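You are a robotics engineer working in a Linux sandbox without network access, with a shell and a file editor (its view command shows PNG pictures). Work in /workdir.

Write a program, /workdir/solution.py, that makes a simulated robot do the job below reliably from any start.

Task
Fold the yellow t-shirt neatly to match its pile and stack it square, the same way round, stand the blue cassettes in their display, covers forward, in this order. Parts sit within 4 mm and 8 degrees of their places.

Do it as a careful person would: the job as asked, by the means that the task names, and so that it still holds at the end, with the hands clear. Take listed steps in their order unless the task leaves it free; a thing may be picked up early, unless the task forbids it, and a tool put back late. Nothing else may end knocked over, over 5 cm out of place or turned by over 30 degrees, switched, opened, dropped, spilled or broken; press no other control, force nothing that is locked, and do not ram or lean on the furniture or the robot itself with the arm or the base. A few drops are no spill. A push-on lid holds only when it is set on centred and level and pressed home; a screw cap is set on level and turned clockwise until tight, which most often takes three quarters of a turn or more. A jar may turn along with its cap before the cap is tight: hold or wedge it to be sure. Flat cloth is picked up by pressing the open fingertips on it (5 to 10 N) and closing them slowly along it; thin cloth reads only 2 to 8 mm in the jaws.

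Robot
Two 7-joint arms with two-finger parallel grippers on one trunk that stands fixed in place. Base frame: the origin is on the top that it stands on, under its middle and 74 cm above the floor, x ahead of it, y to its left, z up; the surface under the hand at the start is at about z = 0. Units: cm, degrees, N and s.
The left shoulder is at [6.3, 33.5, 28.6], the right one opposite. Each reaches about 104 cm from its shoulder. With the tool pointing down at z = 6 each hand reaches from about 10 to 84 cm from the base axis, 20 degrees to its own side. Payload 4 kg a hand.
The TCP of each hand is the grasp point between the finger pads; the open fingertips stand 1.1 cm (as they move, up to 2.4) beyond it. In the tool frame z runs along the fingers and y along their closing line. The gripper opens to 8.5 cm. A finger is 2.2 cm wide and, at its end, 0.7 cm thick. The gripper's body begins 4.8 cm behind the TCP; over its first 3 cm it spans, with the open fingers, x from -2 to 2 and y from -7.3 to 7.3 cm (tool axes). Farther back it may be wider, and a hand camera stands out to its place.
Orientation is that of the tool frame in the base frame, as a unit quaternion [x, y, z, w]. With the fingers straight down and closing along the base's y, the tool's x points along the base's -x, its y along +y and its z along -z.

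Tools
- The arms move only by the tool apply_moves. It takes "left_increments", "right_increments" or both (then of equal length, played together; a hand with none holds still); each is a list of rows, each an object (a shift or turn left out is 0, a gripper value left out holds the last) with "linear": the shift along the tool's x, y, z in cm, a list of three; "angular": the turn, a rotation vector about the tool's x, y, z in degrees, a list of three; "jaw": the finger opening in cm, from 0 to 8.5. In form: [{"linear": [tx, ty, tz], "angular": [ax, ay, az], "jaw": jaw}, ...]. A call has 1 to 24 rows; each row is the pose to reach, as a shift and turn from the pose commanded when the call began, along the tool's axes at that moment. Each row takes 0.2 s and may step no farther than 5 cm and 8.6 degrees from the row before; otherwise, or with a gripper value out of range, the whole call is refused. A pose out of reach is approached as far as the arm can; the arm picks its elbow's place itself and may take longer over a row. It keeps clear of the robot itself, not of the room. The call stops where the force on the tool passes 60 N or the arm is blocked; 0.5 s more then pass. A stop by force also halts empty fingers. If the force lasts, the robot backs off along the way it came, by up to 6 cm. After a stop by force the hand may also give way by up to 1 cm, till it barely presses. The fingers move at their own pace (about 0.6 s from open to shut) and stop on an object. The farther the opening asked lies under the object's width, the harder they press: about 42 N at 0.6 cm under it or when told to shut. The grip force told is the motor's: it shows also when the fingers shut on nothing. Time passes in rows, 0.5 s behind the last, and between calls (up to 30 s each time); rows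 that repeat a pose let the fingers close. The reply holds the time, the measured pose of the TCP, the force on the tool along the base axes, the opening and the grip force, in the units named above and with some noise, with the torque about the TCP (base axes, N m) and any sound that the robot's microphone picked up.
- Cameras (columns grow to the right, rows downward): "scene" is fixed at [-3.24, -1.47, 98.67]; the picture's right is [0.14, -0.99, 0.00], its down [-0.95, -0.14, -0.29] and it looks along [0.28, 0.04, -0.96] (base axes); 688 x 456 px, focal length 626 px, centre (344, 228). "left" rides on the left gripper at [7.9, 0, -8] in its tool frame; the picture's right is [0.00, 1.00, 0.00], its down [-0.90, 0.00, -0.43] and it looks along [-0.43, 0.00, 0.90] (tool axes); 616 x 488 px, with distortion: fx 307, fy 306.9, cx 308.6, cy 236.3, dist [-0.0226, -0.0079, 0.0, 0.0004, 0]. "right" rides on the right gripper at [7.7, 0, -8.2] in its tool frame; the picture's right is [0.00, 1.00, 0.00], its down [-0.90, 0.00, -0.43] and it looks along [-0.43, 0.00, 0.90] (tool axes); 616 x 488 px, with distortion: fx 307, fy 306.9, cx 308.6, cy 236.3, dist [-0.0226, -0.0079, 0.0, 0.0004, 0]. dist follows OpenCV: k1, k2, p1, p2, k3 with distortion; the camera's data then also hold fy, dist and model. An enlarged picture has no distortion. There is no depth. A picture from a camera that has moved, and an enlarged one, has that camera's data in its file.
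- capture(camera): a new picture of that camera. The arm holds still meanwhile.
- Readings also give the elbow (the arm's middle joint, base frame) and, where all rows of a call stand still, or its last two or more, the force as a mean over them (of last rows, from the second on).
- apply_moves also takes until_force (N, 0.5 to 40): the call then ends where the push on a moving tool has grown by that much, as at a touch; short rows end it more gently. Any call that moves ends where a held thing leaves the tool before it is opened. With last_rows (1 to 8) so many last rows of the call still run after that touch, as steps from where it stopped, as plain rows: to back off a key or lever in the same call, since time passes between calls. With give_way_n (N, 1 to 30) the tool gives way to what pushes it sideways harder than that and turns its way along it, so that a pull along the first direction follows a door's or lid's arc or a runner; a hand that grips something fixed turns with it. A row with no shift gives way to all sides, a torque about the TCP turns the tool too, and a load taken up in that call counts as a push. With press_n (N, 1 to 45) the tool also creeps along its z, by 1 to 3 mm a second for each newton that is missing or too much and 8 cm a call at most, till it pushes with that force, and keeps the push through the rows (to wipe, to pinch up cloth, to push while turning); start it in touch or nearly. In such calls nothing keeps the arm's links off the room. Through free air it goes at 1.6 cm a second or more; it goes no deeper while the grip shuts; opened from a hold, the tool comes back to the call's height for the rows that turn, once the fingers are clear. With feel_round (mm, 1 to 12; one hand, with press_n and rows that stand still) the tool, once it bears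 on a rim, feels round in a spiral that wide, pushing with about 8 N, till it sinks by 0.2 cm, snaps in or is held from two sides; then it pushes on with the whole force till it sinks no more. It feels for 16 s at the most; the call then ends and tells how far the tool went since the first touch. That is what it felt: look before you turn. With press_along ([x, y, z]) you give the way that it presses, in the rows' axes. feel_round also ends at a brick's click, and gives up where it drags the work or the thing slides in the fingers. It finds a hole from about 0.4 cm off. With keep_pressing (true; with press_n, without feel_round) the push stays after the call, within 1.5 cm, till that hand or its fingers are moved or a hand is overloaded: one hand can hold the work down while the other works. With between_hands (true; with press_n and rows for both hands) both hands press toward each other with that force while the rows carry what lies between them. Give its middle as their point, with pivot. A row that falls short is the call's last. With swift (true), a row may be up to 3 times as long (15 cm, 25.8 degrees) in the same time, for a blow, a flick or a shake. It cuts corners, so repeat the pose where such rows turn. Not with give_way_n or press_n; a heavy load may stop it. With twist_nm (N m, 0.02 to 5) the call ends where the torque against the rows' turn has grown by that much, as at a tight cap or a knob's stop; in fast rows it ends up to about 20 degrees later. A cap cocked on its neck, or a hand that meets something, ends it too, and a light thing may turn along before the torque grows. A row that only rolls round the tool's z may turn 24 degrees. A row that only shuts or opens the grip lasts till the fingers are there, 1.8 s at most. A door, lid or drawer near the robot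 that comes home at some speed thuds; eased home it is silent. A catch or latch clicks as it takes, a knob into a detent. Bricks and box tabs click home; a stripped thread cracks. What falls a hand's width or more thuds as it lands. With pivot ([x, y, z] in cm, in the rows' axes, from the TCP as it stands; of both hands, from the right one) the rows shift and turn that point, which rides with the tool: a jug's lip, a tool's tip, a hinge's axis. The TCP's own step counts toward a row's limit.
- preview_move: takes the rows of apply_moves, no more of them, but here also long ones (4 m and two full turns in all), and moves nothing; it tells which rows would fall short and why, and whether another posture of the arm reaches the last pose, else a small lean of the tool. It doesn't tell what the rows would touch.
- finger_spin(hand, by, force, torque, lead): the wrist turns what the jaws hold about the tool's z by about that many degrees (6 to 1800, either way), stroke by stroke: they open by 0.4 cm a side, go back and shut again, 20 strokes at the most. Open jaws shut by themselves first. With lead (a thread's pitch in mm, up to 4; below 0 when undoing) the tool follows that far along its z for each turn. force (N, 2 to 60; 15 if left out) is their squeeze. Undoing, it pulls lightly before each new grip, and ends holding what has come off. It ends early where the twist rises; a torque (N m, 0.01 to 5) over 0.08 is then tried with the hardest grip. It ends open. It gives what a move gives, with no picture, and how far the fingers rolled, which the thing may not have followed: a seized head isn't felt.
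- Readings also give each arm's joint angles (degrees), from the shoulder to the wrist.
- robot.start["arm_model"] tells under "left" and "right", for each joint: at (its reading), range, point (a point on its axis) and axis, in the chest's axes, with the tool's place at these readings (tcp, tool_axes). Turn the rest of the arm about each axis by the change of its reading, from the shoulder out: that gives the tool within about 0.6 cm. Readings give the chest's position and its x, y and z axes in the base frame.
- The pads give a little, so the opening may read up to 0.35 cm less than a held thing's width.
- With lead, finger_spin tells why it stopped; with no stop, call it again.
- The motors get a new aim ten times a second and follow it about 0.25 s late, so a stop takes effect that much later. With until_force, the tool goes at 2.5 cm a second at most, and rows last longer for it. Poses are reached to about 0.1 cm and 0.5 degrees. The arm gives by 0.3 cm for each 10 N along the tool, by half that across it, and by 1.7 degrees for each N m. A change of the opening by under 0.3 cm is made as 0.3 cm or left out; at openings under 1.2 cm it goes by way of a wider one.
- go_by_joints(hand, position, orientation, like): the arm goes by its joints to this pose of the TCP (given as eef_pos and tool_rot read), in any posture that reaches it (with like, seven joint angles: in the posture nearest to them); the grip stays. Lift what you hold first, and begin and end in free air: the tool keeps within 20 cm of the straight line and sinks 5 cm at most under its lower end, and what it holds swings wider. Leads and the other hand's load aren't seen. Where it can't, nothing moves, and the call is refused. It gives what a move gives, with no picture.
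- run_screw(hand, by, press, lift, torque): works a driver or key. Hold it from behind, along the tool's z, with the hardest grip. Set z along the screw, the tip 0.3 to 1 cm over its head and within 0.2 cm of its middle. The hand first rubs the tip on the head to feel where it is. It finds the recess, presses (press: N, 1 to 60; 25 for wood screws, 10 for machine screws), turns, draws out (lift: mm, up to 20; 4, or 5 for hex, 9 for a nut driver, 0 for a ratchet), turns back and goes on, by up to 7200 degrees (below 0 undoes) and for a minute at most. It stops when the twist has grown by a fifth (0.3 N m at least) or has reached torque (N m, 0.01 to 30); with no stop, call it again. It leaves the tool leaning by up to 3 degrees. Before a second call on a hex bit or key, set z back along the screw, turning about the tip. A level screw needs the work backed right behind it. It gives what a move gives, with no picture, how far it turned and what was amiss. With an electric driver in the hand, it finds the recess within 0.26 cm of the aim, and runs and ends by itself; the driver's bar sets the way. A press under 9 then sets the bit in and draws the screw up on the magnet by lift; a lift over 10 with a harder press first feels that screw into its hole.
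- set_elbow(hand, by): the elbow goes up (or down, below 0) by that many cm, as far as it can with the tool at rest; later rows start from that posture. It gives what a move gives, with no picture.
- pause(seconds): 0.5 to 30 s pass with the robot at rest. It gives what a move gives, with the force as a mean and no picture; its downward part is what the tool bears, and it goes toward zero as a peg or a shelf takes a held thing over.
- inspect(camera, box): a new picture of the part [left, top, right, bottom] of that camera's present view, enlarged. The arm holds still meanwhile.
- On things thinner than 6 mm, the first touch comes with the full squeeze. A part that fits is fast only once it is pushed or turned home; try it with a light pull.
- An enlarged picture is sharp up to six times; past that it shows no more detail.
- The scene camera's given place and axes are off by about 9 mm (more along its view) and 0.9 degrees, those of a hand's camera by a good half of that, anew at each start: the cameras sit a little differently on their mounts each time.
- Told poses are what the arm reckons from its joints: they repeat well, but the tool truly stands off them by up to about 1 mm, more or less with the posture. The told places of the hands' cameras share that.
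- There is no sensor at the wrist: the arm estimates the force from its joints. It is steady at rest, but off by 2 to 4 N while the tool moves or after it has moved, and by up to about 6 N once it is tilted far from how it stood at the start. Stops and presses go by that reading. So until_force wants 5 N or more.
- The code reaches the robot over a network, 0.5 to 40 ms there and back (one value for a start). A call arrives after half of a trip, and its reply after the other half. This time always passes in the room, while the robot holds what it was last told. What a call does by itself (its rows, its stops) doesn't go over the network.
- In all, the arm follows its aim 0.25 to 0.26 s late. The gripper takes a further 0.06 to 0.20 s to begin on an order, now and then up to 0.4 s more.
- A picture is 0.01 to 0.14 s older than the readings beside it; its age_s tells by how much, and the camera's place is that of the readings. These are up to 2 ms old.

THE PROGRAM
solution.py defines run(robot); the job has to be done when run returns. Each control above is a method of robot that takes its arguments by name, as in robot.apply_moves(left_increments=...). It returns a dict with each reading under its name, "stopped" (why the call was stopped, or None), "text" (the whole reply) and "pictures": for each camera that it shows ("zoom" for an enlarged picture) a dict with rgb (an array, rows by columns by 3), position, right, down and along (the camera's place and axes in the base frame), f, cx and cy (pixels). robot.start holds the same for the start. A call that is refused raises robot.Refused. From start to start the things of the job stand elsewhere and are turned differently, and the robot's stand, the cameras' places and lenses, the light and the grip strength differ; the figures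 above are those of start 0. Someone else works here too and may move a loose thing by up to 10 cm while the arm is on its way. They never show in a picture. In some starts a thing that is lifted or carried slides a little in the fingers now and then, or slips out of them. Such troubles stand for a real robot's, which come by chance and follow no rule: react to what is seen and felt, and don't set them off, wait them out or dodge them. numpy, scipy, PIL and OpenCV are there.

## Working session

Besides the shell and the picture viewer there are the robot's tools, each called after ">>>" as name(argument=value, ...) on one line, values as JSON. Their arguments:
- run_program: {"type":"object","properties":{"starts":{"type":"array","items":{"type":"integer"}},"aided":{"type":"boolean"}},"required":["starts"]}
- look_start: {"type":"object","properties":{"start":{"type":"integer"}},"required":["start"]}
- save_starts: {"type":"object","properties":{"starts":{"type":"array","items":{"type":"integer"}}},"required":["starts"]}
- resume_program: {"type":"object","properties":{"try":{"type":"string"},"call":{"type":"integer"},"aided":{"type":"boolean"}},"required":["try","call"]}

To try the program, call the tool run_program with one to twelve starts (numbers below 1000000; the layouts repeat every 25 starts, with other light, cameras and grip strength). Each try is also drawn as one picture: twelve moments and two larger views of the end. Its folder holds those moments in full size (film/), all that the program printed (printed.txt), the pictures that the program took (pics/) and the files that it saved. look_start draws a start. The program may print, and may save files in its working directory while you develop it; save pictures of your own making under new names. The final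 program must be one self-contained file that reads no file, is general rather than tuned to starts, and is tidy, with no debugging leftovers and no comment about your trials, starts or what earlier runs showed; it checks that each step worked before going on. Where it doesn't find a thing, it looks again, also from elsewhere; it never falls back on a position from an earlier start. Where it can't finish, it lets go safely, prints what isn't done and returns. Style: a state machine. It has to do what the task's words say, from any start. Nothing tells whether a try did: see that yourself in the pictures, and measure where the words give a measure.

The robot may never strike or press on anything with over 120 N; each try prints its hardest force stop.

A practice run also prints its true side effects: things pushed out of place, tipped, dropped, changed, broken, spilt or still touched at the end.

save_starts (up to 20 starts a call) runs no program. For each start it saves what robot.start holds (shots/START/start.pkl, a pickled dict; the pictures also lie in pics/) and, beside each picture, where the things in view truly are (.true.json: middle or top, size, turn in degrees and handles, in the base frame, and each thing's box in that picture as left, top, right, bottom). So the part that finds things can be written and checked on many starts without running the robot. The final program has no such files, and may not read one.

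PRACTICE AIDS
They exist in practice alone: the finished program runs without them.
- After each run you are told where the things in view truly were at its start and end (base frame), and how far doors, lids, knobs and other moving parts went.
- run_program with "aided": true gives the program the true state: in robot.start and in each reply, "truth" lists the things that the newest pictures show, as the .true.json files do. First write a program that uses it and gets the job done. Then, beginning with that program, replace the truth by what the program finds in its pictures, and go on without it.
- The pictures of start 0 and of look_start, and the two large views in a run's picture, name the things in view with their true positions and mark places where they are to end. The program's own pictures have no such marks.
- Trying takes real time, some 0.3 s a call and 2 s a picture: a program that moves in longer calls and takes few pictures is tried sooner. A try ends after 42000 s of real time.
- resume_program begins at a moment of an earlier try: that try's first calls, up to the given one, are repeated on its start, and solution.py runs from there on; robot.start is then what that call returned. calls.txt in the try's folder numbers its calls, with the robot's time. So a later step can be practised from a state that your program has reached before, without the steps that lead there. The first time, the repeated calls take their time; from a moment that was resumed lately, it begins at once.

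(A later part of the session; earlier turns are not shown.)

>>> run_program(starts=[51,61,71,54,55,56,58,59,60,62,69,72], aided=true)

```text
start 51: the program ran to its end; ended at 361 s after 181 calls; force stops 0; side effects: none; picture: runs/024_start51/film.png
truly, at the start (base frame, cm): yellow kids t-shirt middle [28.7, 19.1, 3.2], its own corners (two of the hem, then the upper outer ends) [[36.6, 19.5, 0.1], [29.4, 18.6, 0.1], [23.8, 28.9, 0.1], [34.2, 11.4, 0.1]], the middle of its top edge [20.3, 21.3, 0.5], 20% lying open; stepped cassette stand middle [23.4, -19.7, 4.4], turned 87.0 degrees; blue album cassette middle [40.1, -27.1, 4.4], turned 176.0 degrees; blue album cassette middle [40.3, -22.7, 4.4], turned 178.0 degrees; blue album cassette middle [40.5, -18.3, 4.4], turned 177.0 degrees; blue album cassette middle [40.7, -13.9, 4.4], turned 176.0 degrees; white tape board middle [30.6, -20.1, 0.5], turned 87.0 degrees
truly, at the end (base frame, cm): yellow kids t-shirt middle [32.3, 55.0, 6.5], its own corners (two of the hem, then the upper outer ends) [[20.5, 49.9, 6.0], [22.9, 62.8, 5.9], [27.1, 56.5, 5.9], [28.6, 58.0, 6.9]], the middle of its top edge [22.4, 57.0, 5.6], 27% lying open; stepped cassette stand middle [23.2, -19.7, 4.4], turned 87.0 degrees; blue album cassette middle [16.9, -19.5, 9.8], turned 87.0 degrees; blue album cassette middle [21.2, -19.7, 8.2], turned 87.0 degrees; blue album cassette middle [25.2, -20.0, 6.6], turned 87.0 degrees; blue album cassette middle [29.5, -20.1, 5.0], turned 87.0 degrees; pink polishing cloth middle [13.8, -53.6, 1.8], its own corners [[14.8, -64.8, 0.1], [13.1, -55.4, 0.1], [4.8, -47.8, 0.1], [23.6, -52.1, 0.1]], 32% lying open; white tape board middle [30.6, -20.1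, 0.5], turned 87.0 degrees
insert_cassette: stopped in row 4 (left hand): the held thing left the tool; the commanded pose is now the measured one
insert_cassette: stopped in row 5 (left hand): the held thing left the tool; the commanded pose is now the measured one
Done.

start 61: the program ran to its end; ended at 329 s after 159 calls; force stops 0; side effects: none; picture: runs/024_start61/film.png
truly, at the start (base frame, cm): yellow kids t-shirt middle [29.3, 20.9, 3.2], its own corners (two of the hem, then the upper outer ends) [[21.4, 20.5, 0.1], [28.6, 21.4, 0.1], [34.2, 11.1, 0.1], [23.8, 28.6, 0.1]], the middle of its top edge [37.7, 18.7, 0.5], 20% lying open; stepped cassette stand middle [24.7, -20.7, 4.4], turned 96.0 degrees; blue album cassette middle [42.3, -25.4, 4.4], turned -175.0 degrees; blue album cassette middle [41.9, -21.0, 4.4], turned -173.0 degrees; blue album cassette middle [41.4, -16.7, 4.4], turned -174.0 degrees; blue album cassette middle [40.9, -12.3, 4.4], turned -175.0 degrees; white tape board middle [31.9, -19.9, 0.5], turned 96.0 degrees; pink polishing cloth middle [13.8, -53.6, 1.8], its own corners [[14.8, -64.8, 0.1], [13.1, -55.4, 0.1], [4.8, -47.8, 0.1], [23.6, -52.1, 0.1]], 32% lying open
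truly, at the end (base frame, cm): yellow kids t-shirt middle [20.7, 57.5, 6.4], its own corners (two of the hem, then the upper outer ends) [[9.8, 48.0, 5.6], [9.6, 62.6, 5.7], [16.6, 56.0, 6.3], [15.3, 60.2, 7.3]], the middle of its top edge [10.4, 55.0, 6.0], 29% lying open; stepped cassette stand middle [24.3, -20.6, 4.4], turned 96.0 degrees; blue album cassette middle [18.1, -21.4, 9.8], turned 96.0 degrees; blue album cassette middle [22.3, -20.8, 8.2], turned 96.0 degrees; blue album cassette middle [26.4, -20.4, 6.6], turned 96.0 degrees; blue album cassette middle [30.6, -20.0, 5.0], turned 96.0 degrees; pink polishing cloth middle [13.8, -53.6, 1.8], its own corners [[14.8, -64.8, 0.1], [13.1, -55.4, 0.1], [4.8, -47.8, 0.1], [23.6, -52.1, 0.1]], 32% lying open; white tape board middle [31.9, -19.9, 0.5], turned 96.0 degrees
Done.

start 71: the program ran to its end; ended at 333 s after 159 calls; force stops 0; side effects: none; picture: runs/024_start71/film.png
truly, at the start (base frame, cm): yellow kids t-shirt middle [29.3, 20.9, 3.2], its own corners (two of the hem, then the upper outer ends) [[21.4, 20.5, 0.1], [28.6, 21.4, 0.1], [34.2, 11.1, 0.1], [23.8, 28.6, 0.1]], the middle of its top edge [37.7, 18.7, 0.5], 20% lying open; stepped cassette stand middle [22.4, -22.2, 4.4], turned 97.0 degrees; blue album cassette middle [40.1, -26.8, 4.4], turned -174.0 degrees; blue album cassette middle [39.6, -22.4, 4.4], turned -172.0 degrees; blue album cassette middle [39.1, -18.0, 4.4], turned -173.0 degrees; blue album cassette middle [38.5, -13.7, 4.4], turned -174.0 degrees; white tape board middle [29.6, -21.4, 0.5], turned 97.0 degrees; pink polishing cloth middle [13.8, -53.6, 1.8], its own corners [[14.8, -64.8, 0.1], [13.1, -55.4, 0.1], [4.8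, -47.8, 0.1], [23.6, -52.1, 0.1]], 32% lying open
truly, at the end (base frame, cm): yellow kids t-shirt middle [33.2, 52.7, 6.3], its own corners (two of the hem, then the upper outer ends) [[21.6, 50.9, 5.2], [26.3, 64.8, 5.7], [28.0, 51.7, 6.2], [29.2, 57.4, 6.9]], the middle of its top edge [22.0, 54.8, 6.1], 29% lying open; stepped cassette stand middle [22.3, -22.0, 4.4], turned 96.0 degrees; blue album cassette middle [16.0, -22.8, 9.8], turned 96.0 degrees; blue album cassette middle [20.3, -22.3, 8.2], turned 96.0 degrees; blue album cassette middle [24.3, -21.9, 6.6], turned 96.0 degrees; blue album cassette middle [28.5, -21.4, 5.0], turned 96.0 degrees; pink polishing cloth middle [13.8, -53.6, 1.8], its own corners [[14.8, -64.8, 0.1], [13.1, -55.4, 0.1], [4.8, -47.8, 0.1], [23.6, -52.1, 0.1]], 32% lying open; white tape board middle [29.6, -21.4, 0.5], turned 97.0 degrees
Done.

start 54: the program ran to its end; ended at 329 s after 155 calls; force stops 0; side effects: none; picture: runs/024_start54/film.png
truly, at the start (base frame, cm): yellow kids t-shirt middle [29.3, 20.9, 3.2], its own corners (two of the hem, then the upper outer ends) [[21.4, 20.5, 0.1], [28.6, 21.4, 0.1], [34.2, 11.1, 0.1], [23.8, 28.6, 0.1]], the middle of its top edge [37.7, 18.7, 0.5], 20% lying open; stepped cassette stand middle [24.0, -21.0, 4.4], turned 94.0 degrees; blue album cassette middle [41.4, -26.5, 4.4], turned -177.0 degrees; blue album cassette middle [41.1, -22.2, 4.4], turned -175.0 degrees; blue album cassette middle [40.8, -17.8, 4.4], turned -176.0 degrees; blue album cassette middle [40.6, -13.4, 4.4], turned -177.0 degrees; white tape board middle [31.2, -20.6, 0.5], turned 94.0 degrees
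truly, at the end (base frame, cm): yellow kids t-shirt middle [27.0, 56.2, 6.4], its own corners (two of the hem, then the upper outer ends) [[15.5, 49.1, 5.9], [15.9, 61.7, 5.5], [23.2, 53.6, 6.0], [22.5, 59.6, 6.8]], the middle of its top edge [16.6, 55.0, 6.0], 27% lying open; stepped cassette stand middle [23.8, -21.0, 4.4], turned 93.0 degrees; blue album cassette middle [17.6, -21.4, 9.8], turned 93.0 degrees; blue album cassette middle [21.8, -21.2, 8.2], turned 93.0 degrees; blue album cassette middle [25.9, -21.0, 6.6], turned 93.0 degrees; blue album cassette middle [30.2, -20.8, 5.0], turned 93.0 degrees; pink polishing cloth middle [13.8, -53.6, 1.8], its own corners [[14.8, -64.8, 0.1], [13.1, -55.4, 0.1], [4.8, -47.8, 0.1], [23.6, -52.1, 0.1]], 32% lying open; white tape board middle [31.2, -20.6, 0.5], turned 94.0 degrees
Done.

start 55: the program ran to its end; ended at 340 s after 163 calls; force stops 0; side effects: none; picture: runs/024_start55/film.png
truly, at the start (base frame, cm): yellow kids t-shirt middle [29.3, 20.9, 3.2], its own corners (two of the hem, then the upper outer ends) [[21.4, 20.5, 0.1], [28.6, 21.4, 0.1], [34.2, 11.1, 0.1], [23.8, 28.6, 0.1]], the middle of its top edge [37.7, 18.7, 0.5], 20% lying open; stepped cassette stand middle [22.4, -20.0, 4.4], turned 89.0 degrees; blue album cassette middle [39.3, -26.8, 4.4], turned 178.0 degrees; blue album cassette middle [39.4, -22.4, 4.4], turned -180.0 degrees; blue album cassette middle [39.5, -18.0, 4.4], turned 179.0 degrees; blue album cassette middle [39.5, -13.6, 4.4], turned 178.0 degrees; white tape board middle [29.6, -20.1, 0.5], turned 89.0 degrees
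truly, at the end (base frame, cm): yellow kids t-shirt middle [32.2, 56.2, 6.4], its own corners (two of the hem, then the upper outer ends) [[24.0, 47.0, 6.5], [21.0, 56.7, 7.0], [30.5, 51.1, 6.2], [26.0, 58.0, 8.0]], the middle of its top edge [21.8, 52.5, 6.7], 27% lying open; stepped cassette stand middle [22.4, -19.8, 4.4], turned 89.0 degrees; blue album cassette middle [16.1, -19.8, 9.8], turned 90.0 degrees; blue album cassette middle [20.3, -19.9, 8.2], turned 89.0 degrees; blue album cassette middle [24.4, -19.9, 6.6], turned 89.0 degrees; blue album cassette middle [28.6, -20.0, 5.0], turned 89.0 degrees; pink polishing cloth middle [13.8, -53.6, 1.8], its own corners [[14.8, -64.8, 0.1], [13.1, -55.4, 0.1], [4.8, -47.8, 0.1], [23.6, -52.1, 0.1]], 32% lying open; white tape board middle [29.6, -20.1, 0.5], turned 89.0 degrees
Done.

start 56: the program ran to its end; ended at 514 s after 182 calls; force stops 0; side effects: none; picture: runs/024_start56/film.png
truly, at the start (base frame, cm): yellow kids t-shirt middle [28.7, 19.1, 3.2], its own corners (two of the hem, then the upper outer ends) [[36.6, 19.5, 0.1], [29.4, 18.6, 0.1], [23.8, 28.9, 0.1], [34.2, 11.4, 0.1]], the middle of its top edge [20.3, 21.3, 0.5], 20% lying open; stepped cassette stand middle [23.8, -19.1, 4.4], turned 91.0 degrees; blue album cassette middle [40.9, -25.4, 4.4], turned 180.0 degrees; blue album cassette middle [40.8, -21.0, 4.4], turned -178.0 degrees; blue album cassette middle [40.7, -16.6, 4.4], turned -179.0 degrees; blue album cassette middle [40.6, -12.2, 4.4], turned 180.0 degrees; white tape board middle [31.0, -18.9, 0.5], turned 91.0 degrees; pink polishing cloth middle [13.8, -53.6, 1.8], its own corners [[14.8, -64.8, 0.1], [13.1, -55.4, 0.1], [4.8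, -47.8, 0.1], [23.6, -52.1, 0.1]], 32% lying open
truly, at the end (base frame, cm): yellow kids t-shirt middle [32.8, 14.7, 0.5], its own corners (two of the hem, then the upper outer ends) [[45.0, 36.8, 0.8], [25.7, 36.4, 0.7], [37.4, 4.2, 0.5], [52.8, 4.2, 0.3]], the middle of its top edge [28.4, -4.9, 0.2], 72% lying open; stepped cassette stand middle [23.8, -19.1, 4.4], turned 91.0 degrees; blue album cassette middle [40.9, -25.4, 4.4], turned 180.0 degrees; blue album cassette middle [40.8, -21.0, 4.4], turned -178.0 degrees; blue album cassette middle [40.7, -16.6, 4.4], turned -179.0 degrees; blue album cassette middle [40.6, -12.2, 4.4], turned 180.0 degrees; folded yellow t-shirt middle [26.4, 53.8, 1.9], turned 102.0 degrees; folded yellow t-shirt middle [27.4, 55.1, 4.0], turned 104.0 degrees; black shirt board middle [27.0, 54.5, 0.5], turned 103.0 degrees; white tape board middle [31.0, -18.9, 0.5], turned 91.0 degrees; box leaflet middle [-19.5, 48.0, 23.5], turned 90.0 degrees
stretch_shirt: stopped in row 8 (left hand): the held thing left the tool; the commanded pose is now the measured one
stretch_shirt: a hand fell short of its goal
killed in fold_first_side

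start 58: the program ran to its end; ended at 327 s after 167 calls; force stops 0; side effects: none; picture: runs/024_start58/film.png
truly, at the start (base frame, cm): yellow kids t-shirt middle [29.3, 20.9, 3.2], its own corners (two of the hem, then the upper outer ends) [[21.4, 20.5, 0.1], [28.6, 21.4, 0.1], [34.2, 11.1, 0.1], [23.8, 28.6, 0.1]], the middle of its top edge [37.7, 18.7, 0.5], 20% lying open; stepped cassette stand middle [20.3, -18.9, 4.4], turned 87.0 degrees; blue album cassette middle [36.9, -26.4, 4.4], turned 176.0 degrees; blue album cassette middle [37.1, -22.0, 4.4], turned 178.0 degrees; blue album cassette middle [37.4, -17.6, 4.4], turned 177.0 degrees; blue album cassette middle [37.6, -13.2, 4.4], turned 176.0 degrees; white tape board middle [27.5, -19.3, 0.5], turned 87.0 degrees; pink polishing cloth middle [13.8, -53.6, 1.8], its own corners [[14.8, -64.8, 0.1], [13.1, -55.4, 0.1], [4.8, -47.8, 0.1], [23.6, -52.1, 0.1]], 32% lying open
truly, at the end (base frame, cm): yellow kids t-shirt middle [32.1, 57.8, 6.4], its own corners (two of the hem, then the upper outer ends) [[23.8, 54.0, 7.8], [20.7, 64.1, 6.2], [28.2, 58.1, 5.8], [26.1, 60.5, 6.8]], the middle of its top edge [21.1, 57.4, 6.1], 26% lying open; stepped cassette stand middle [20.4, -18.8, 4.4], turned 87.0 degrees; blue album cassette middle [14.1, -18.5, 9.8], turned 87.0 degrees; blue album cassette middle [18.4, -18.8, 8.2], turned 87.0 degrees; blue album cassette middle [22.4, -19.0, 6.6], turned 87.0 degrees; blue album cassette middle [26.6, -19.2, 5.0], turned 87.0 degrees; pink polishing cloth middle [13.8, -53.6, 1.8], its own corners [[14.8, -64.8, 0.1], [13.1, -55.4, 0.1], [4.8, -47.8, 0.1], [23.6, -52.1, 0.1]], 32% lying open; white tape board middle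 [27.5, -19.3, 0.5], turned 87.0 degrees
Done.

start 59: the program ran to its end; ended at 332 s after 161 calls; force stops 0; side effects: none; picture: runs/024_start59/film.png
truly, at the start (base frame, cm): yellow kids t-shirt middle [29.3, 20.9, 3.2], its own corners (two of the hem, then the upper outer ends) [[21.4, 20.5, 0.1], [28.6, 21.4, 0.1], [34.2, 11.1, 0.1], [23.8, 28.6, 0.1]], the middle of its top edge [37.7, 18.7, 0.5], 20% lying open; stepped cassette stand middle [22.0, -20.1, 4.4], turned 89.0 degrees; blue album cassette middle [38.9, -27.0, 4.4], turned 178.0 degrees; blue album cassette middle [39.0, -22.6, 4.4], turned -180.0 degrees; blue album cassette middle [39.1, -18.2, 4.4], turned 179.0 degrees; blue album cassette middle [39.1, -13.8, 4.4], turned 178.0 degrees
truly, at the end (base frame, cm): yellow kids t-shirt middle [24.9, 58.1, 6.3], its own corners (two of the hem, then the upper outer ends) [[14.8, 50.0, 5.5], [13.0, 63.8, 6.0], [20.1, 54.6, 5.5], [19.4, 59.9, 6.1]], the middle of its top edge [14.5, 55.9, 5.6], 29% lying open; stepped cassette stand middle [22.1, -20.3, 4.4], turned 88.0 degrees; blue album cassette middle [15.8, -20.2, 9.8], turned 88.0 degrees; blue album cassette middle [20.0, -20.3, 8.2], turned 88.0 degrees; blue album cassette middle [24.1, -20.5, 6.6], turned 88.0 degrees; blue album cassette middle [28.4, -20.6, 5.0], turned 88.0 degrees; pink polishing cloth middle [13.8, -53.6, 1.8], its own corners [[14.8, -64.8, 0.1], [13.1, -55.4, 0.1], [4.8, -47.8, 0.1], [23.6, -52.1, 0.1]], 32% lying open; white tape board middle [29.2, -20.3, 0.5], turned 89.0 degrees
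Done.

start 60: the program ran to its end; ended at 554 s after 201 calls; force stops 0; side effects: kids tee is still touched; picture: runs/024_start60/film.png
truly, at the start (base frame, cm): yellow kids t-shirt middle [28.7, 19.1, 3.2], its own corners (two of the hem, then the upper outer ends) [[36.6, 19.5, 0.1], [29.4, 18.6, 0.1], [23.8, 28.9, 0.1], [34.2, 11.4, 0.1]], the middle of its top edge [20.3, 21.3, 0.5], 20% lying open; stepped cassette stand middle [23.3, -19.5, 4.4], turned 92.0 degrees; blue album cassette middle [40.5, -25.5, 4.4], turned -179.0 degrees; blue album cassette middle [40.3, -21.1, 4.4], turned -177.0 degrees; blue album cassette middle [40.2, -16.7, 4.4], turned -178.0 degrees; blue album cassette middle [40.0, -12.3, 4.4], turned -179.0 degrees; white tape board middle [30.4, -19.2, 0.5], turned 92.0 degrees
truly, at the end (base frame, cm): yellow kids t-shirt middle [33.9, 19.3, 7.0], its own corners (two of the hem, then the upper outer ends) [[47.6, 8.4, 23.1], [17.8, 11.8, 22.4], [20.3, 30.1, 3.6], [50.9, 26.3, 0.7]], the middle of its top edge [34.3, 29.8, 0.2], 47% lying open; stepped cassette stand middle [23.3, -19.5, 4.4], turned 92.0 degrees; blue album cassette middle [40.5, -25.5, 4.4], turned -179.0 degrees; blue album cassette middle [40.3, -21.1, 4.4], turned -177.0 degrees; blue album cassette middle [40.2, -16.7, 4.4], turned -178.0 degrees; blue album cassette middle [40.0, -12.3, 4.4], turned -179.0 degrees; white tape board middle [30.4, -19.2, 0.5], turned 92.0 degrees
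killed in spread_shirt

start 62: the program ran to its end; ended at 325 s after 161 calls; force stops 0; side effects: none; picture: runs/024_start62/film.png
truly, at the start (base frame, cm): yellow kids t-shirt middle [29.3, 20.9, 3.2], its own corners (two of the hem, then the upper outer ends) [[21.4, 20.5, 0.1], [28.6, 21.4, 0.1], [34.2, 11.1, 0.1], [23.8, 28.6, 0.1]], the middle of its top edge [37.7, 18.7, 0.5], 20% lying open; stepped cassette stand middle [24.5, -21.6, 4.4], turned 97.0 degrees; blue album cassette middle [42.2, -26.1, 4.4], turned -174.0 degrees; blue album cassette middle [41.6, -21.7, 4.4], turned -172.0 degrees; blue album cassette middle [41.1, -17.4, 4.4], turned -173.0 degrees; blue album cassette middle [40.6, -13.0, 4.4], turned -174.0 degrees; white tape board middle [31.7, -20.7, 0.5], turned 97.0 degrees
truly, at the end (base frame, cm): yellow kids t-shirt middle [29.8, 56.6, 6.4], its own corners (two of the hem, then the upper outer ends) [[22.0, 47.4, 5.6], [17.1, 58.3, 5.9], [24.7, 52.2, 6.2], [23.6, 57.1, 7.3]], the middle of its top edge [20.9, 52.6, 5.5], 27% lying open; stepped cassette stand middle [24.4, -21.6, 4.4], turned 96.0 degrees; blue album cassette middle [18.2, -22.3, 9.8], turned 96.0 degrees; blue album cassette middle [22.4, -21.9, 8.2], turned 96.0 degrees; blue album cassette middle [26.4, -21.5, 6.6], turned 96.0 degrees; blue album cassette middle [30.7, -21.0, 5.0], turned 96.0 degrees; pink polishing cloth middle [13.8, -53.6, 1.8], its own corners [[14.8, -64.8, 0.1], [13.1, -55.4, 0.1], [4.9, -47.8, 0.1], [23.6, -52.1, 0.1]], 32% lying open; white tape board middle [31.7, -20.7, 0.5], turned 97.0 degrees
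Done.

start 69: the program ran to its end; ended at 558 s after 238 calls; force stops 0; side effects: none; picture: runs/024_start69/film.png
truly, at the start (base frame, cm): yellow kids t-shirt middle [29.3, 20.9, 3.2], its own corners (two of the hem, then the upper outer ends) [[21.4, 20.5, 0.1], [28.6, 21.4, 0.1], [34.2, 11.1, 0.1], [23.8, 28.6, 0.1]], the middle of its top edge [37.7, 18.7, 0.5], 20% lying open; stepped cassette stand middle [24.6, -18.9, 4.4], turned 92.0 degrees; blue album cassette middle [41.9, -24.8, 4.4], turned -179.0 degrees; blue album cassette middle [41.7, -20.4, 4.4], turned -177.0 degrees; blue album cassette middle [41.5, -16.0, 4.4], turned -178.0 degrees; blue album cassette middle [41.4, -11.6, 4.4], turned -179.0 degrees; white tape board middle [31.8, -18.6, 0.5], turned 92.0 degrees
truly, at the end (base frame, cm): yellow kids t-shirt middle [24.4, 58.9, 6.8], its own corners (two of the hem, then the upper outer ends) [[15.1, 48.6, 6.1], [13.9, 65.0, 6.2], [20.0, 56.1, 6.2], [19.5, 60.8, 7.8]], the middle of its top edge [14.7, 56.9, 5.9], 25% lying open; stepped cassette stand middle [24.7, -18.6, 4.4], turned 92.0 degrees; blue album cassette middle [18.4, -18.9, 9.8], turned 92.0 degrees; blue album cassette middle [22.7, -18.7, 8.2], turned 92.0 degrees; blue album cassette middle [26.7, -18.6, 6.6], turned 92.0 degrees; blue album cassette middle [30.9, -18.5, 5.0], turned 92.0 degrees; pink polishing cloth middle [13.8, -53.6, 1.8], its own corners [[14.8, -64.8, 0.1], [13.1, -55.4, 0.1], [4.8, -47.8, 0.1], [23.6, -52.1, 0.1]], 32% lying open; white tape board middle [31.8, -18.6, 0.5], turned 92.0 degrees
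spread_shirt: stopped in row 15 (left hand): the held thing left the tool; the commanded pose is now the measured one
stretch_shirt: a hand does not hold the cloth
Done.

start 72: the program ran to its end; ended at 260 s after 258 calls; force stops 0; side effects: none; picture: runs/024_start72/film.png
truly, at the start (base frame, cm): yellow kids t-shirt middle [29.3, 20.9, 3.2], its own corners (two of the hem, then the upper outer ends) [[21.4, 20.5, 0.1], [28.6, 21.4, 0.1], [34.2, 11.1, 0.1], [23.8, 28.6, 0.1]], the middle of its top edge [37.7, 18.7, 0.5], 20% lying open; stepped cassette stand middle [22.8, -19.5, 4.4], turned 88.0 degrees; blue album cassette middle [39.5, -26.7, 4.4], turned 177.0 degrees; blue album cassette middle [39.7, -22.3, 4.4], turned 179.0 degrees; blue album cassette middle [39.8, -17.9, 4.4], turned 178.0 degrees; blue album cassette middle [39.9, -13.5, 4.4], turned 177.0 degrees; white tape board middle [30.0, -19.8, 0.5], turned 88.0 degrees; pink polishing cloth middle [13.8, -53.6, 1.8], its own corners [[14.8, -64.8, 0.1], [13.1, -55.4, 0.1], [4.8, -47.8, 0.1], [23.6, -52.1, 0.1]], 32% lying open
truly, at the end (base frame, cm): yellow kids t-shirt middle [29.3, 20.9, 3.2], its own corners (two of the hem, then the upper outer ends) [[21.4, 20.5, 0.1], [28.6, 21.4, 0.1], [34.2, 11.1, 0.1], [23.8, 28.6, 0.1]], the middle of its top edge [37.7, 18.7, 0.5], 20% lying open; stepped cassette stand middle [22.8, -19.5, 4.4], turned 88.0 degrees; blue album cassette middle [39.5, -26.7, 4.4], turned 177.0 degrees; blue album cassette middle [39.7, -22.3, 4.4], turned 179.0 degrees; blue album cassette middle [39.8, -17.9, 4.4], turned 178.0 degrees; blue album cassette middle [39.9, -13.5, 4.4], turned 177.0 degrees; pink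 polishing cloth middle [13.8, -53.6, 1.8], its own corners [[14.8, -64.8, 0.1], [13.1, -55.4, 0.1], [4.8, -47.8, 0.1], [23.6, -52.1, 0.1]], 32% lying open; white tape board middle [30.0, -19.8, 0.5], turned 88.0 degrees
The camera could not be calibrated; its told place is used.
survey_pile: the pile is not to be seen
survey_pile: the pile is not to be seen
survey_pile: the pile is not to be seen
survey_pile: the pile is not to be seen
survey_pile: the pile is not to be seen
survey_pile: the pile is not to be seen
survey_pile: the pile is not to be seen
survey_pile: the pile is not to be seen
survey_pile: the pile is not to be seen
survey_pile: the pile is not to be seen
survey_pile: the pile is not to be seen
survey_pile: the pile is not to be seen
survey_pile: the pile is not to be seen
survey_pile: the pile is not to be seen
survey_pile: the pile is not to be seen
survey_pile: the pile is not to be seen
survey_pile: the pile is not to be seen
survey_pile: the pile is not to be seen
survey_pile: the pile is not to be seen
survey_pile: the pile is not to be seen
survey_pile: the pile is not to be seen
survey_pile: the pile is not to be seen
survey_pile: the pile is not to be seen
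survey_pile: the pile is not to be seen
Not done: the t-shirt is not stacked; the cassettes are not all in the display
```

```bash
cd /workdir; ls; ls dev; ls runs/024_start72 runs/024_start60 runs/024_start56
```

```text
dev
pics
runs
shots
solution.py
start0
build.sh
cam.py
cam_023.py
cam_old.py
cloth.py
cloth_017.py
cloth_020.py
cloth_021.py
cloth_023.py
core.py
core_023.py
dbg.py
e1.py
e2.py
e3.py
e4.py
e5.py
e6.py
e7.py
final.py
hems.pkl
job0.py
job0_017.py
job0_020.py
job0_021.py
job0_023.py
job1.py
job1_017.py
job1_020.py
job1_021.py
job1_023.py
job2.py
job2_021.py
job2_023.py
kin.py
last.sh
lib0.py
lib1.py
lib2.py
load.txt
m0.png
m12.png
m24.png
mk2.py
mkvar.py
mm.py
mock.py
montage.py
mounts.pkl
mounts2.pkl
mounts3.pkl
old017.py
piles.pkl
pk.py
prim.py
see0.py
sheet.py
spreads.pkl
strip.py
surveys.pkl
t1.py
t10.py
t11.py
t12.py
t13.py
t14.py
t15.py
t16.py
t17.py
t2.py
t20.py
t21.py
t22.py
t23.py
t24.py
t25.py
t26.py
t27.py
t28.py
t29.py
t3.py
t30.py
t31.py
t32.py
t33.py
t34.py
t35.py
t36.py
t37.py
t38.py
t39.py
t40.py
t41.py
t42.py
t43.py
t5.py
t6.py
t7.py
t8.py
t9.py
tape.py
tape_021.py
tape_023.py
v.png
v0.png
v1.png
var.py
var0.py
var2.py
var2_body.py
vo.py
vs.py
runs/024_start56:
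01_prepare.pkl
02_prepare.pkl
03_prepare.pkl
04_prepare.pkl
05_prepare.pkl
06_prepare.pkl
07_prepare.pkl
08_survey_pile.pkl
09_survey_shirt.pkl
10_survey_shirt.pkl
11_open_shirt.pkl
12_stretch_shirt_scene.pk
13_survey_shirt.pkl
14_survey_shirt.pkl
15_survey_shirt.pkl
16_spread_shirt_scene.pk
17_survey_shirt.pkl
18_survey_shirt.pkl
19_open_shirt.pkl
20_open_shirt.pkl
21_stretch_shirt_scene.pk
22_survey_shirt.pkl
23_survey_shirt.pkl
24_survey_shirt.pkl
25_survey_shirt.pkl
26_open_shirt.pkl
27_open_shirt.pkl
28_stretch_shirt_scene.pk
29_survey_shirt.pkl
30_survey_shirt.pkl
31_stretch_shirt_scene.pk
32_survey_shirt.pkl
33_survey_shirt.pkl
34_open_shirt.pkl
35_open_shirt.pkl
36_stretch_shirt_scene.pk
37_survey_shirt.pkl
38_survey_shirt.pkl
39_stretch_shirt_scene.pk
40_survey_shirt.pkl
41_survey_shirt.pkl
42_survey_shirt.pkl
43_spread_shirt_scene.pk
44_survey_shirt.pkl
45_survey_shirt.pkl
46_fold_first_side_scene.pk
calls.txt
film
film.png
log.txt
pics
printed.txt
solution.py

runs/024_start60:
01_prepare.pkl
02_prepare.pkl
03_prepare.pkl
04_prepare.pkl
05_prepare.pkl
06_prepare.pkl
07_prepare.pkl
08_prepare.pkl
09_prepare.pkl
10_prepare.pkl
11_prepare.pkl
12_prepare.pkl
13_prepare.pkl
14_prepare.pkl
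15_survey_pile.pkl
16_survey_pile.pkl
17_survey_shirt.pkl
18_survey_shirt.pkl
19_open_shirt.pkl
20_stretch_shirt_scene.pk
21_survey_shirt.pkl
22_spread_shirt_scene.pk
23_survey_shirt.pkl
24_survey_shirt.pkl
25_fold_first_side_scene.pk
26_survey_strip.pkl
27_survey_strip.pkl
28_stack_shirt.pkl
29_stack_shirt_scene.pk
30_survey_stack.pkl
31_survey_shirt.pkl
32_survey_shirt.pkl
33_open_shirt.pkl
34_open_shirt.pkl
35_stretch_shirt_scene.pk
36_survey_shirt.pkl
37_survey_shirt.pkl
38_stretch_shirt_scene.pk
39_survey_shirt.pkl
40_survey_shirt.pkl
41_open_shirt.pkl
42_open_shirt.pkl
43_stretch_shirt_scene.pk
44_survey_shirt.pkl
45_survey_shirt.pkl
46_stretch_shirt_scene.pk
47_survey_shirt.pkl
48_survey_shirt.pkl
49_spread_shirt_scene.pk
50_survey_shirt.pkl
51_survey_shirt.pkl
52_turn_shirt_scene.pk
53_survey_shirt.pkl
54_survey_shirt.pkl
calls.txt
film
film.png
log.txt
pics
printed.txt
solution.py

runs/024_start72:
01_prepare.pkl
02_prepare.pkl
03_prepare.pkl
04_prepare.pkl
05_prepare.pkl
06_prepare.pkl
07_survey_pile.pkl
08_survey_pile.pkl
09_survey_pile.pkl
100_survey_pile.pkl
101_survey_pile.pkl
102_survey_pile.pkl
10_survey_pile.pkl
11_survey_pile.pkl
12_survey_pile.pkl
13_survey_pile.pkl
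14_survey_pile.pkl
15_survey_pile.pkl
16_survey_pile.pkl
17_survey_pile.pkl
18_survey_pile.pkl
19_survey_pile.pkl
20_survey_pile.pkl
21_survey_pile.pkl
22_survey_pile.pkl
23_survey_pile.pkl
24_survey_pile.pkl
25_survey_pile.pkl
26_survey_pile.pkl
27_survey_pile.pkl
28_survey_pile.pkl
29_survey_pile.pkl
30_survey_pile.pkl
31_survey_pile.pkl
32_survey_pile.pkl
33_survey_pile.pkl
34_survey_pile.pkl
35_survey_pile.pkl
36_survey_pile.pkl
37_survey_pile.pkl
38_survey_pile.pkl
39_survey_pile.pkl
40_survey_pile.pkl
41_survey_pile.pkl
42_survey_pile.pkl
43_survey_pile.pkl
44_survey_pile.pkl
45_survey_pile.pkl
46_survey_pile.pkl
47_survey_pile.pkl
48_survey_pile.pkl
49_survey_pile.pkl
50_survey_pile.pkl
51_survey_pile.pkl
52_survey_pile.pkl
53_survey_pile.pkl
54_survey_pile.pkl
55_survey_pile.pkl
56_survey_pile.pkl
57_survey_pile.pkl
58_survey_pile.pkl
59_survey_pile.pkl
60_survey_pile.pkl
61_survey_pile.pkl
62_survey_pile.pkl
63_survey_pile.pkl
64_survey_pile.pkl
65_survey_pile.pkl
66_survey_pile.pkl
67_survey_pile.pkl
68_survey_pile.pkl
69_survey_pile.pkl
70_survey_pile.pkl
71_survey_pile.pkl
72_survey_pile.pkl
73_survey_pile.pkl
74_survey_pile.pkl
75_survey_pile.pkl
76_survey_pile.pkl
77_survey_pile.pkl
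78_survey_pile.pkl
79_survey_pile.pkl
80_survey_pile.pkl
81_survey_pile.pkl
82_survey_pile.pkl
83_survey_pile.pkl
84_survey_pile.pkl
85_survey_pile.pkl
86_survey_pile.pkl
87_survey_pile.pkl
88_survey_pile.pkl
89_survey_pile.pkl
90_survey_pile.pkl
91_survey_pile.pkl
92_survey_pile.pkl
93_survey_pile.pkl
94_survey_pile.pkl
95_survey_pile.pkl
96_survey_pile.pkl
97_survey_pile.pkl
98_survey_pile.pkl
99_survey_pile.pkl
calls.txt
film
film.png
log.txt
pics
printed.txt
solution.py
```

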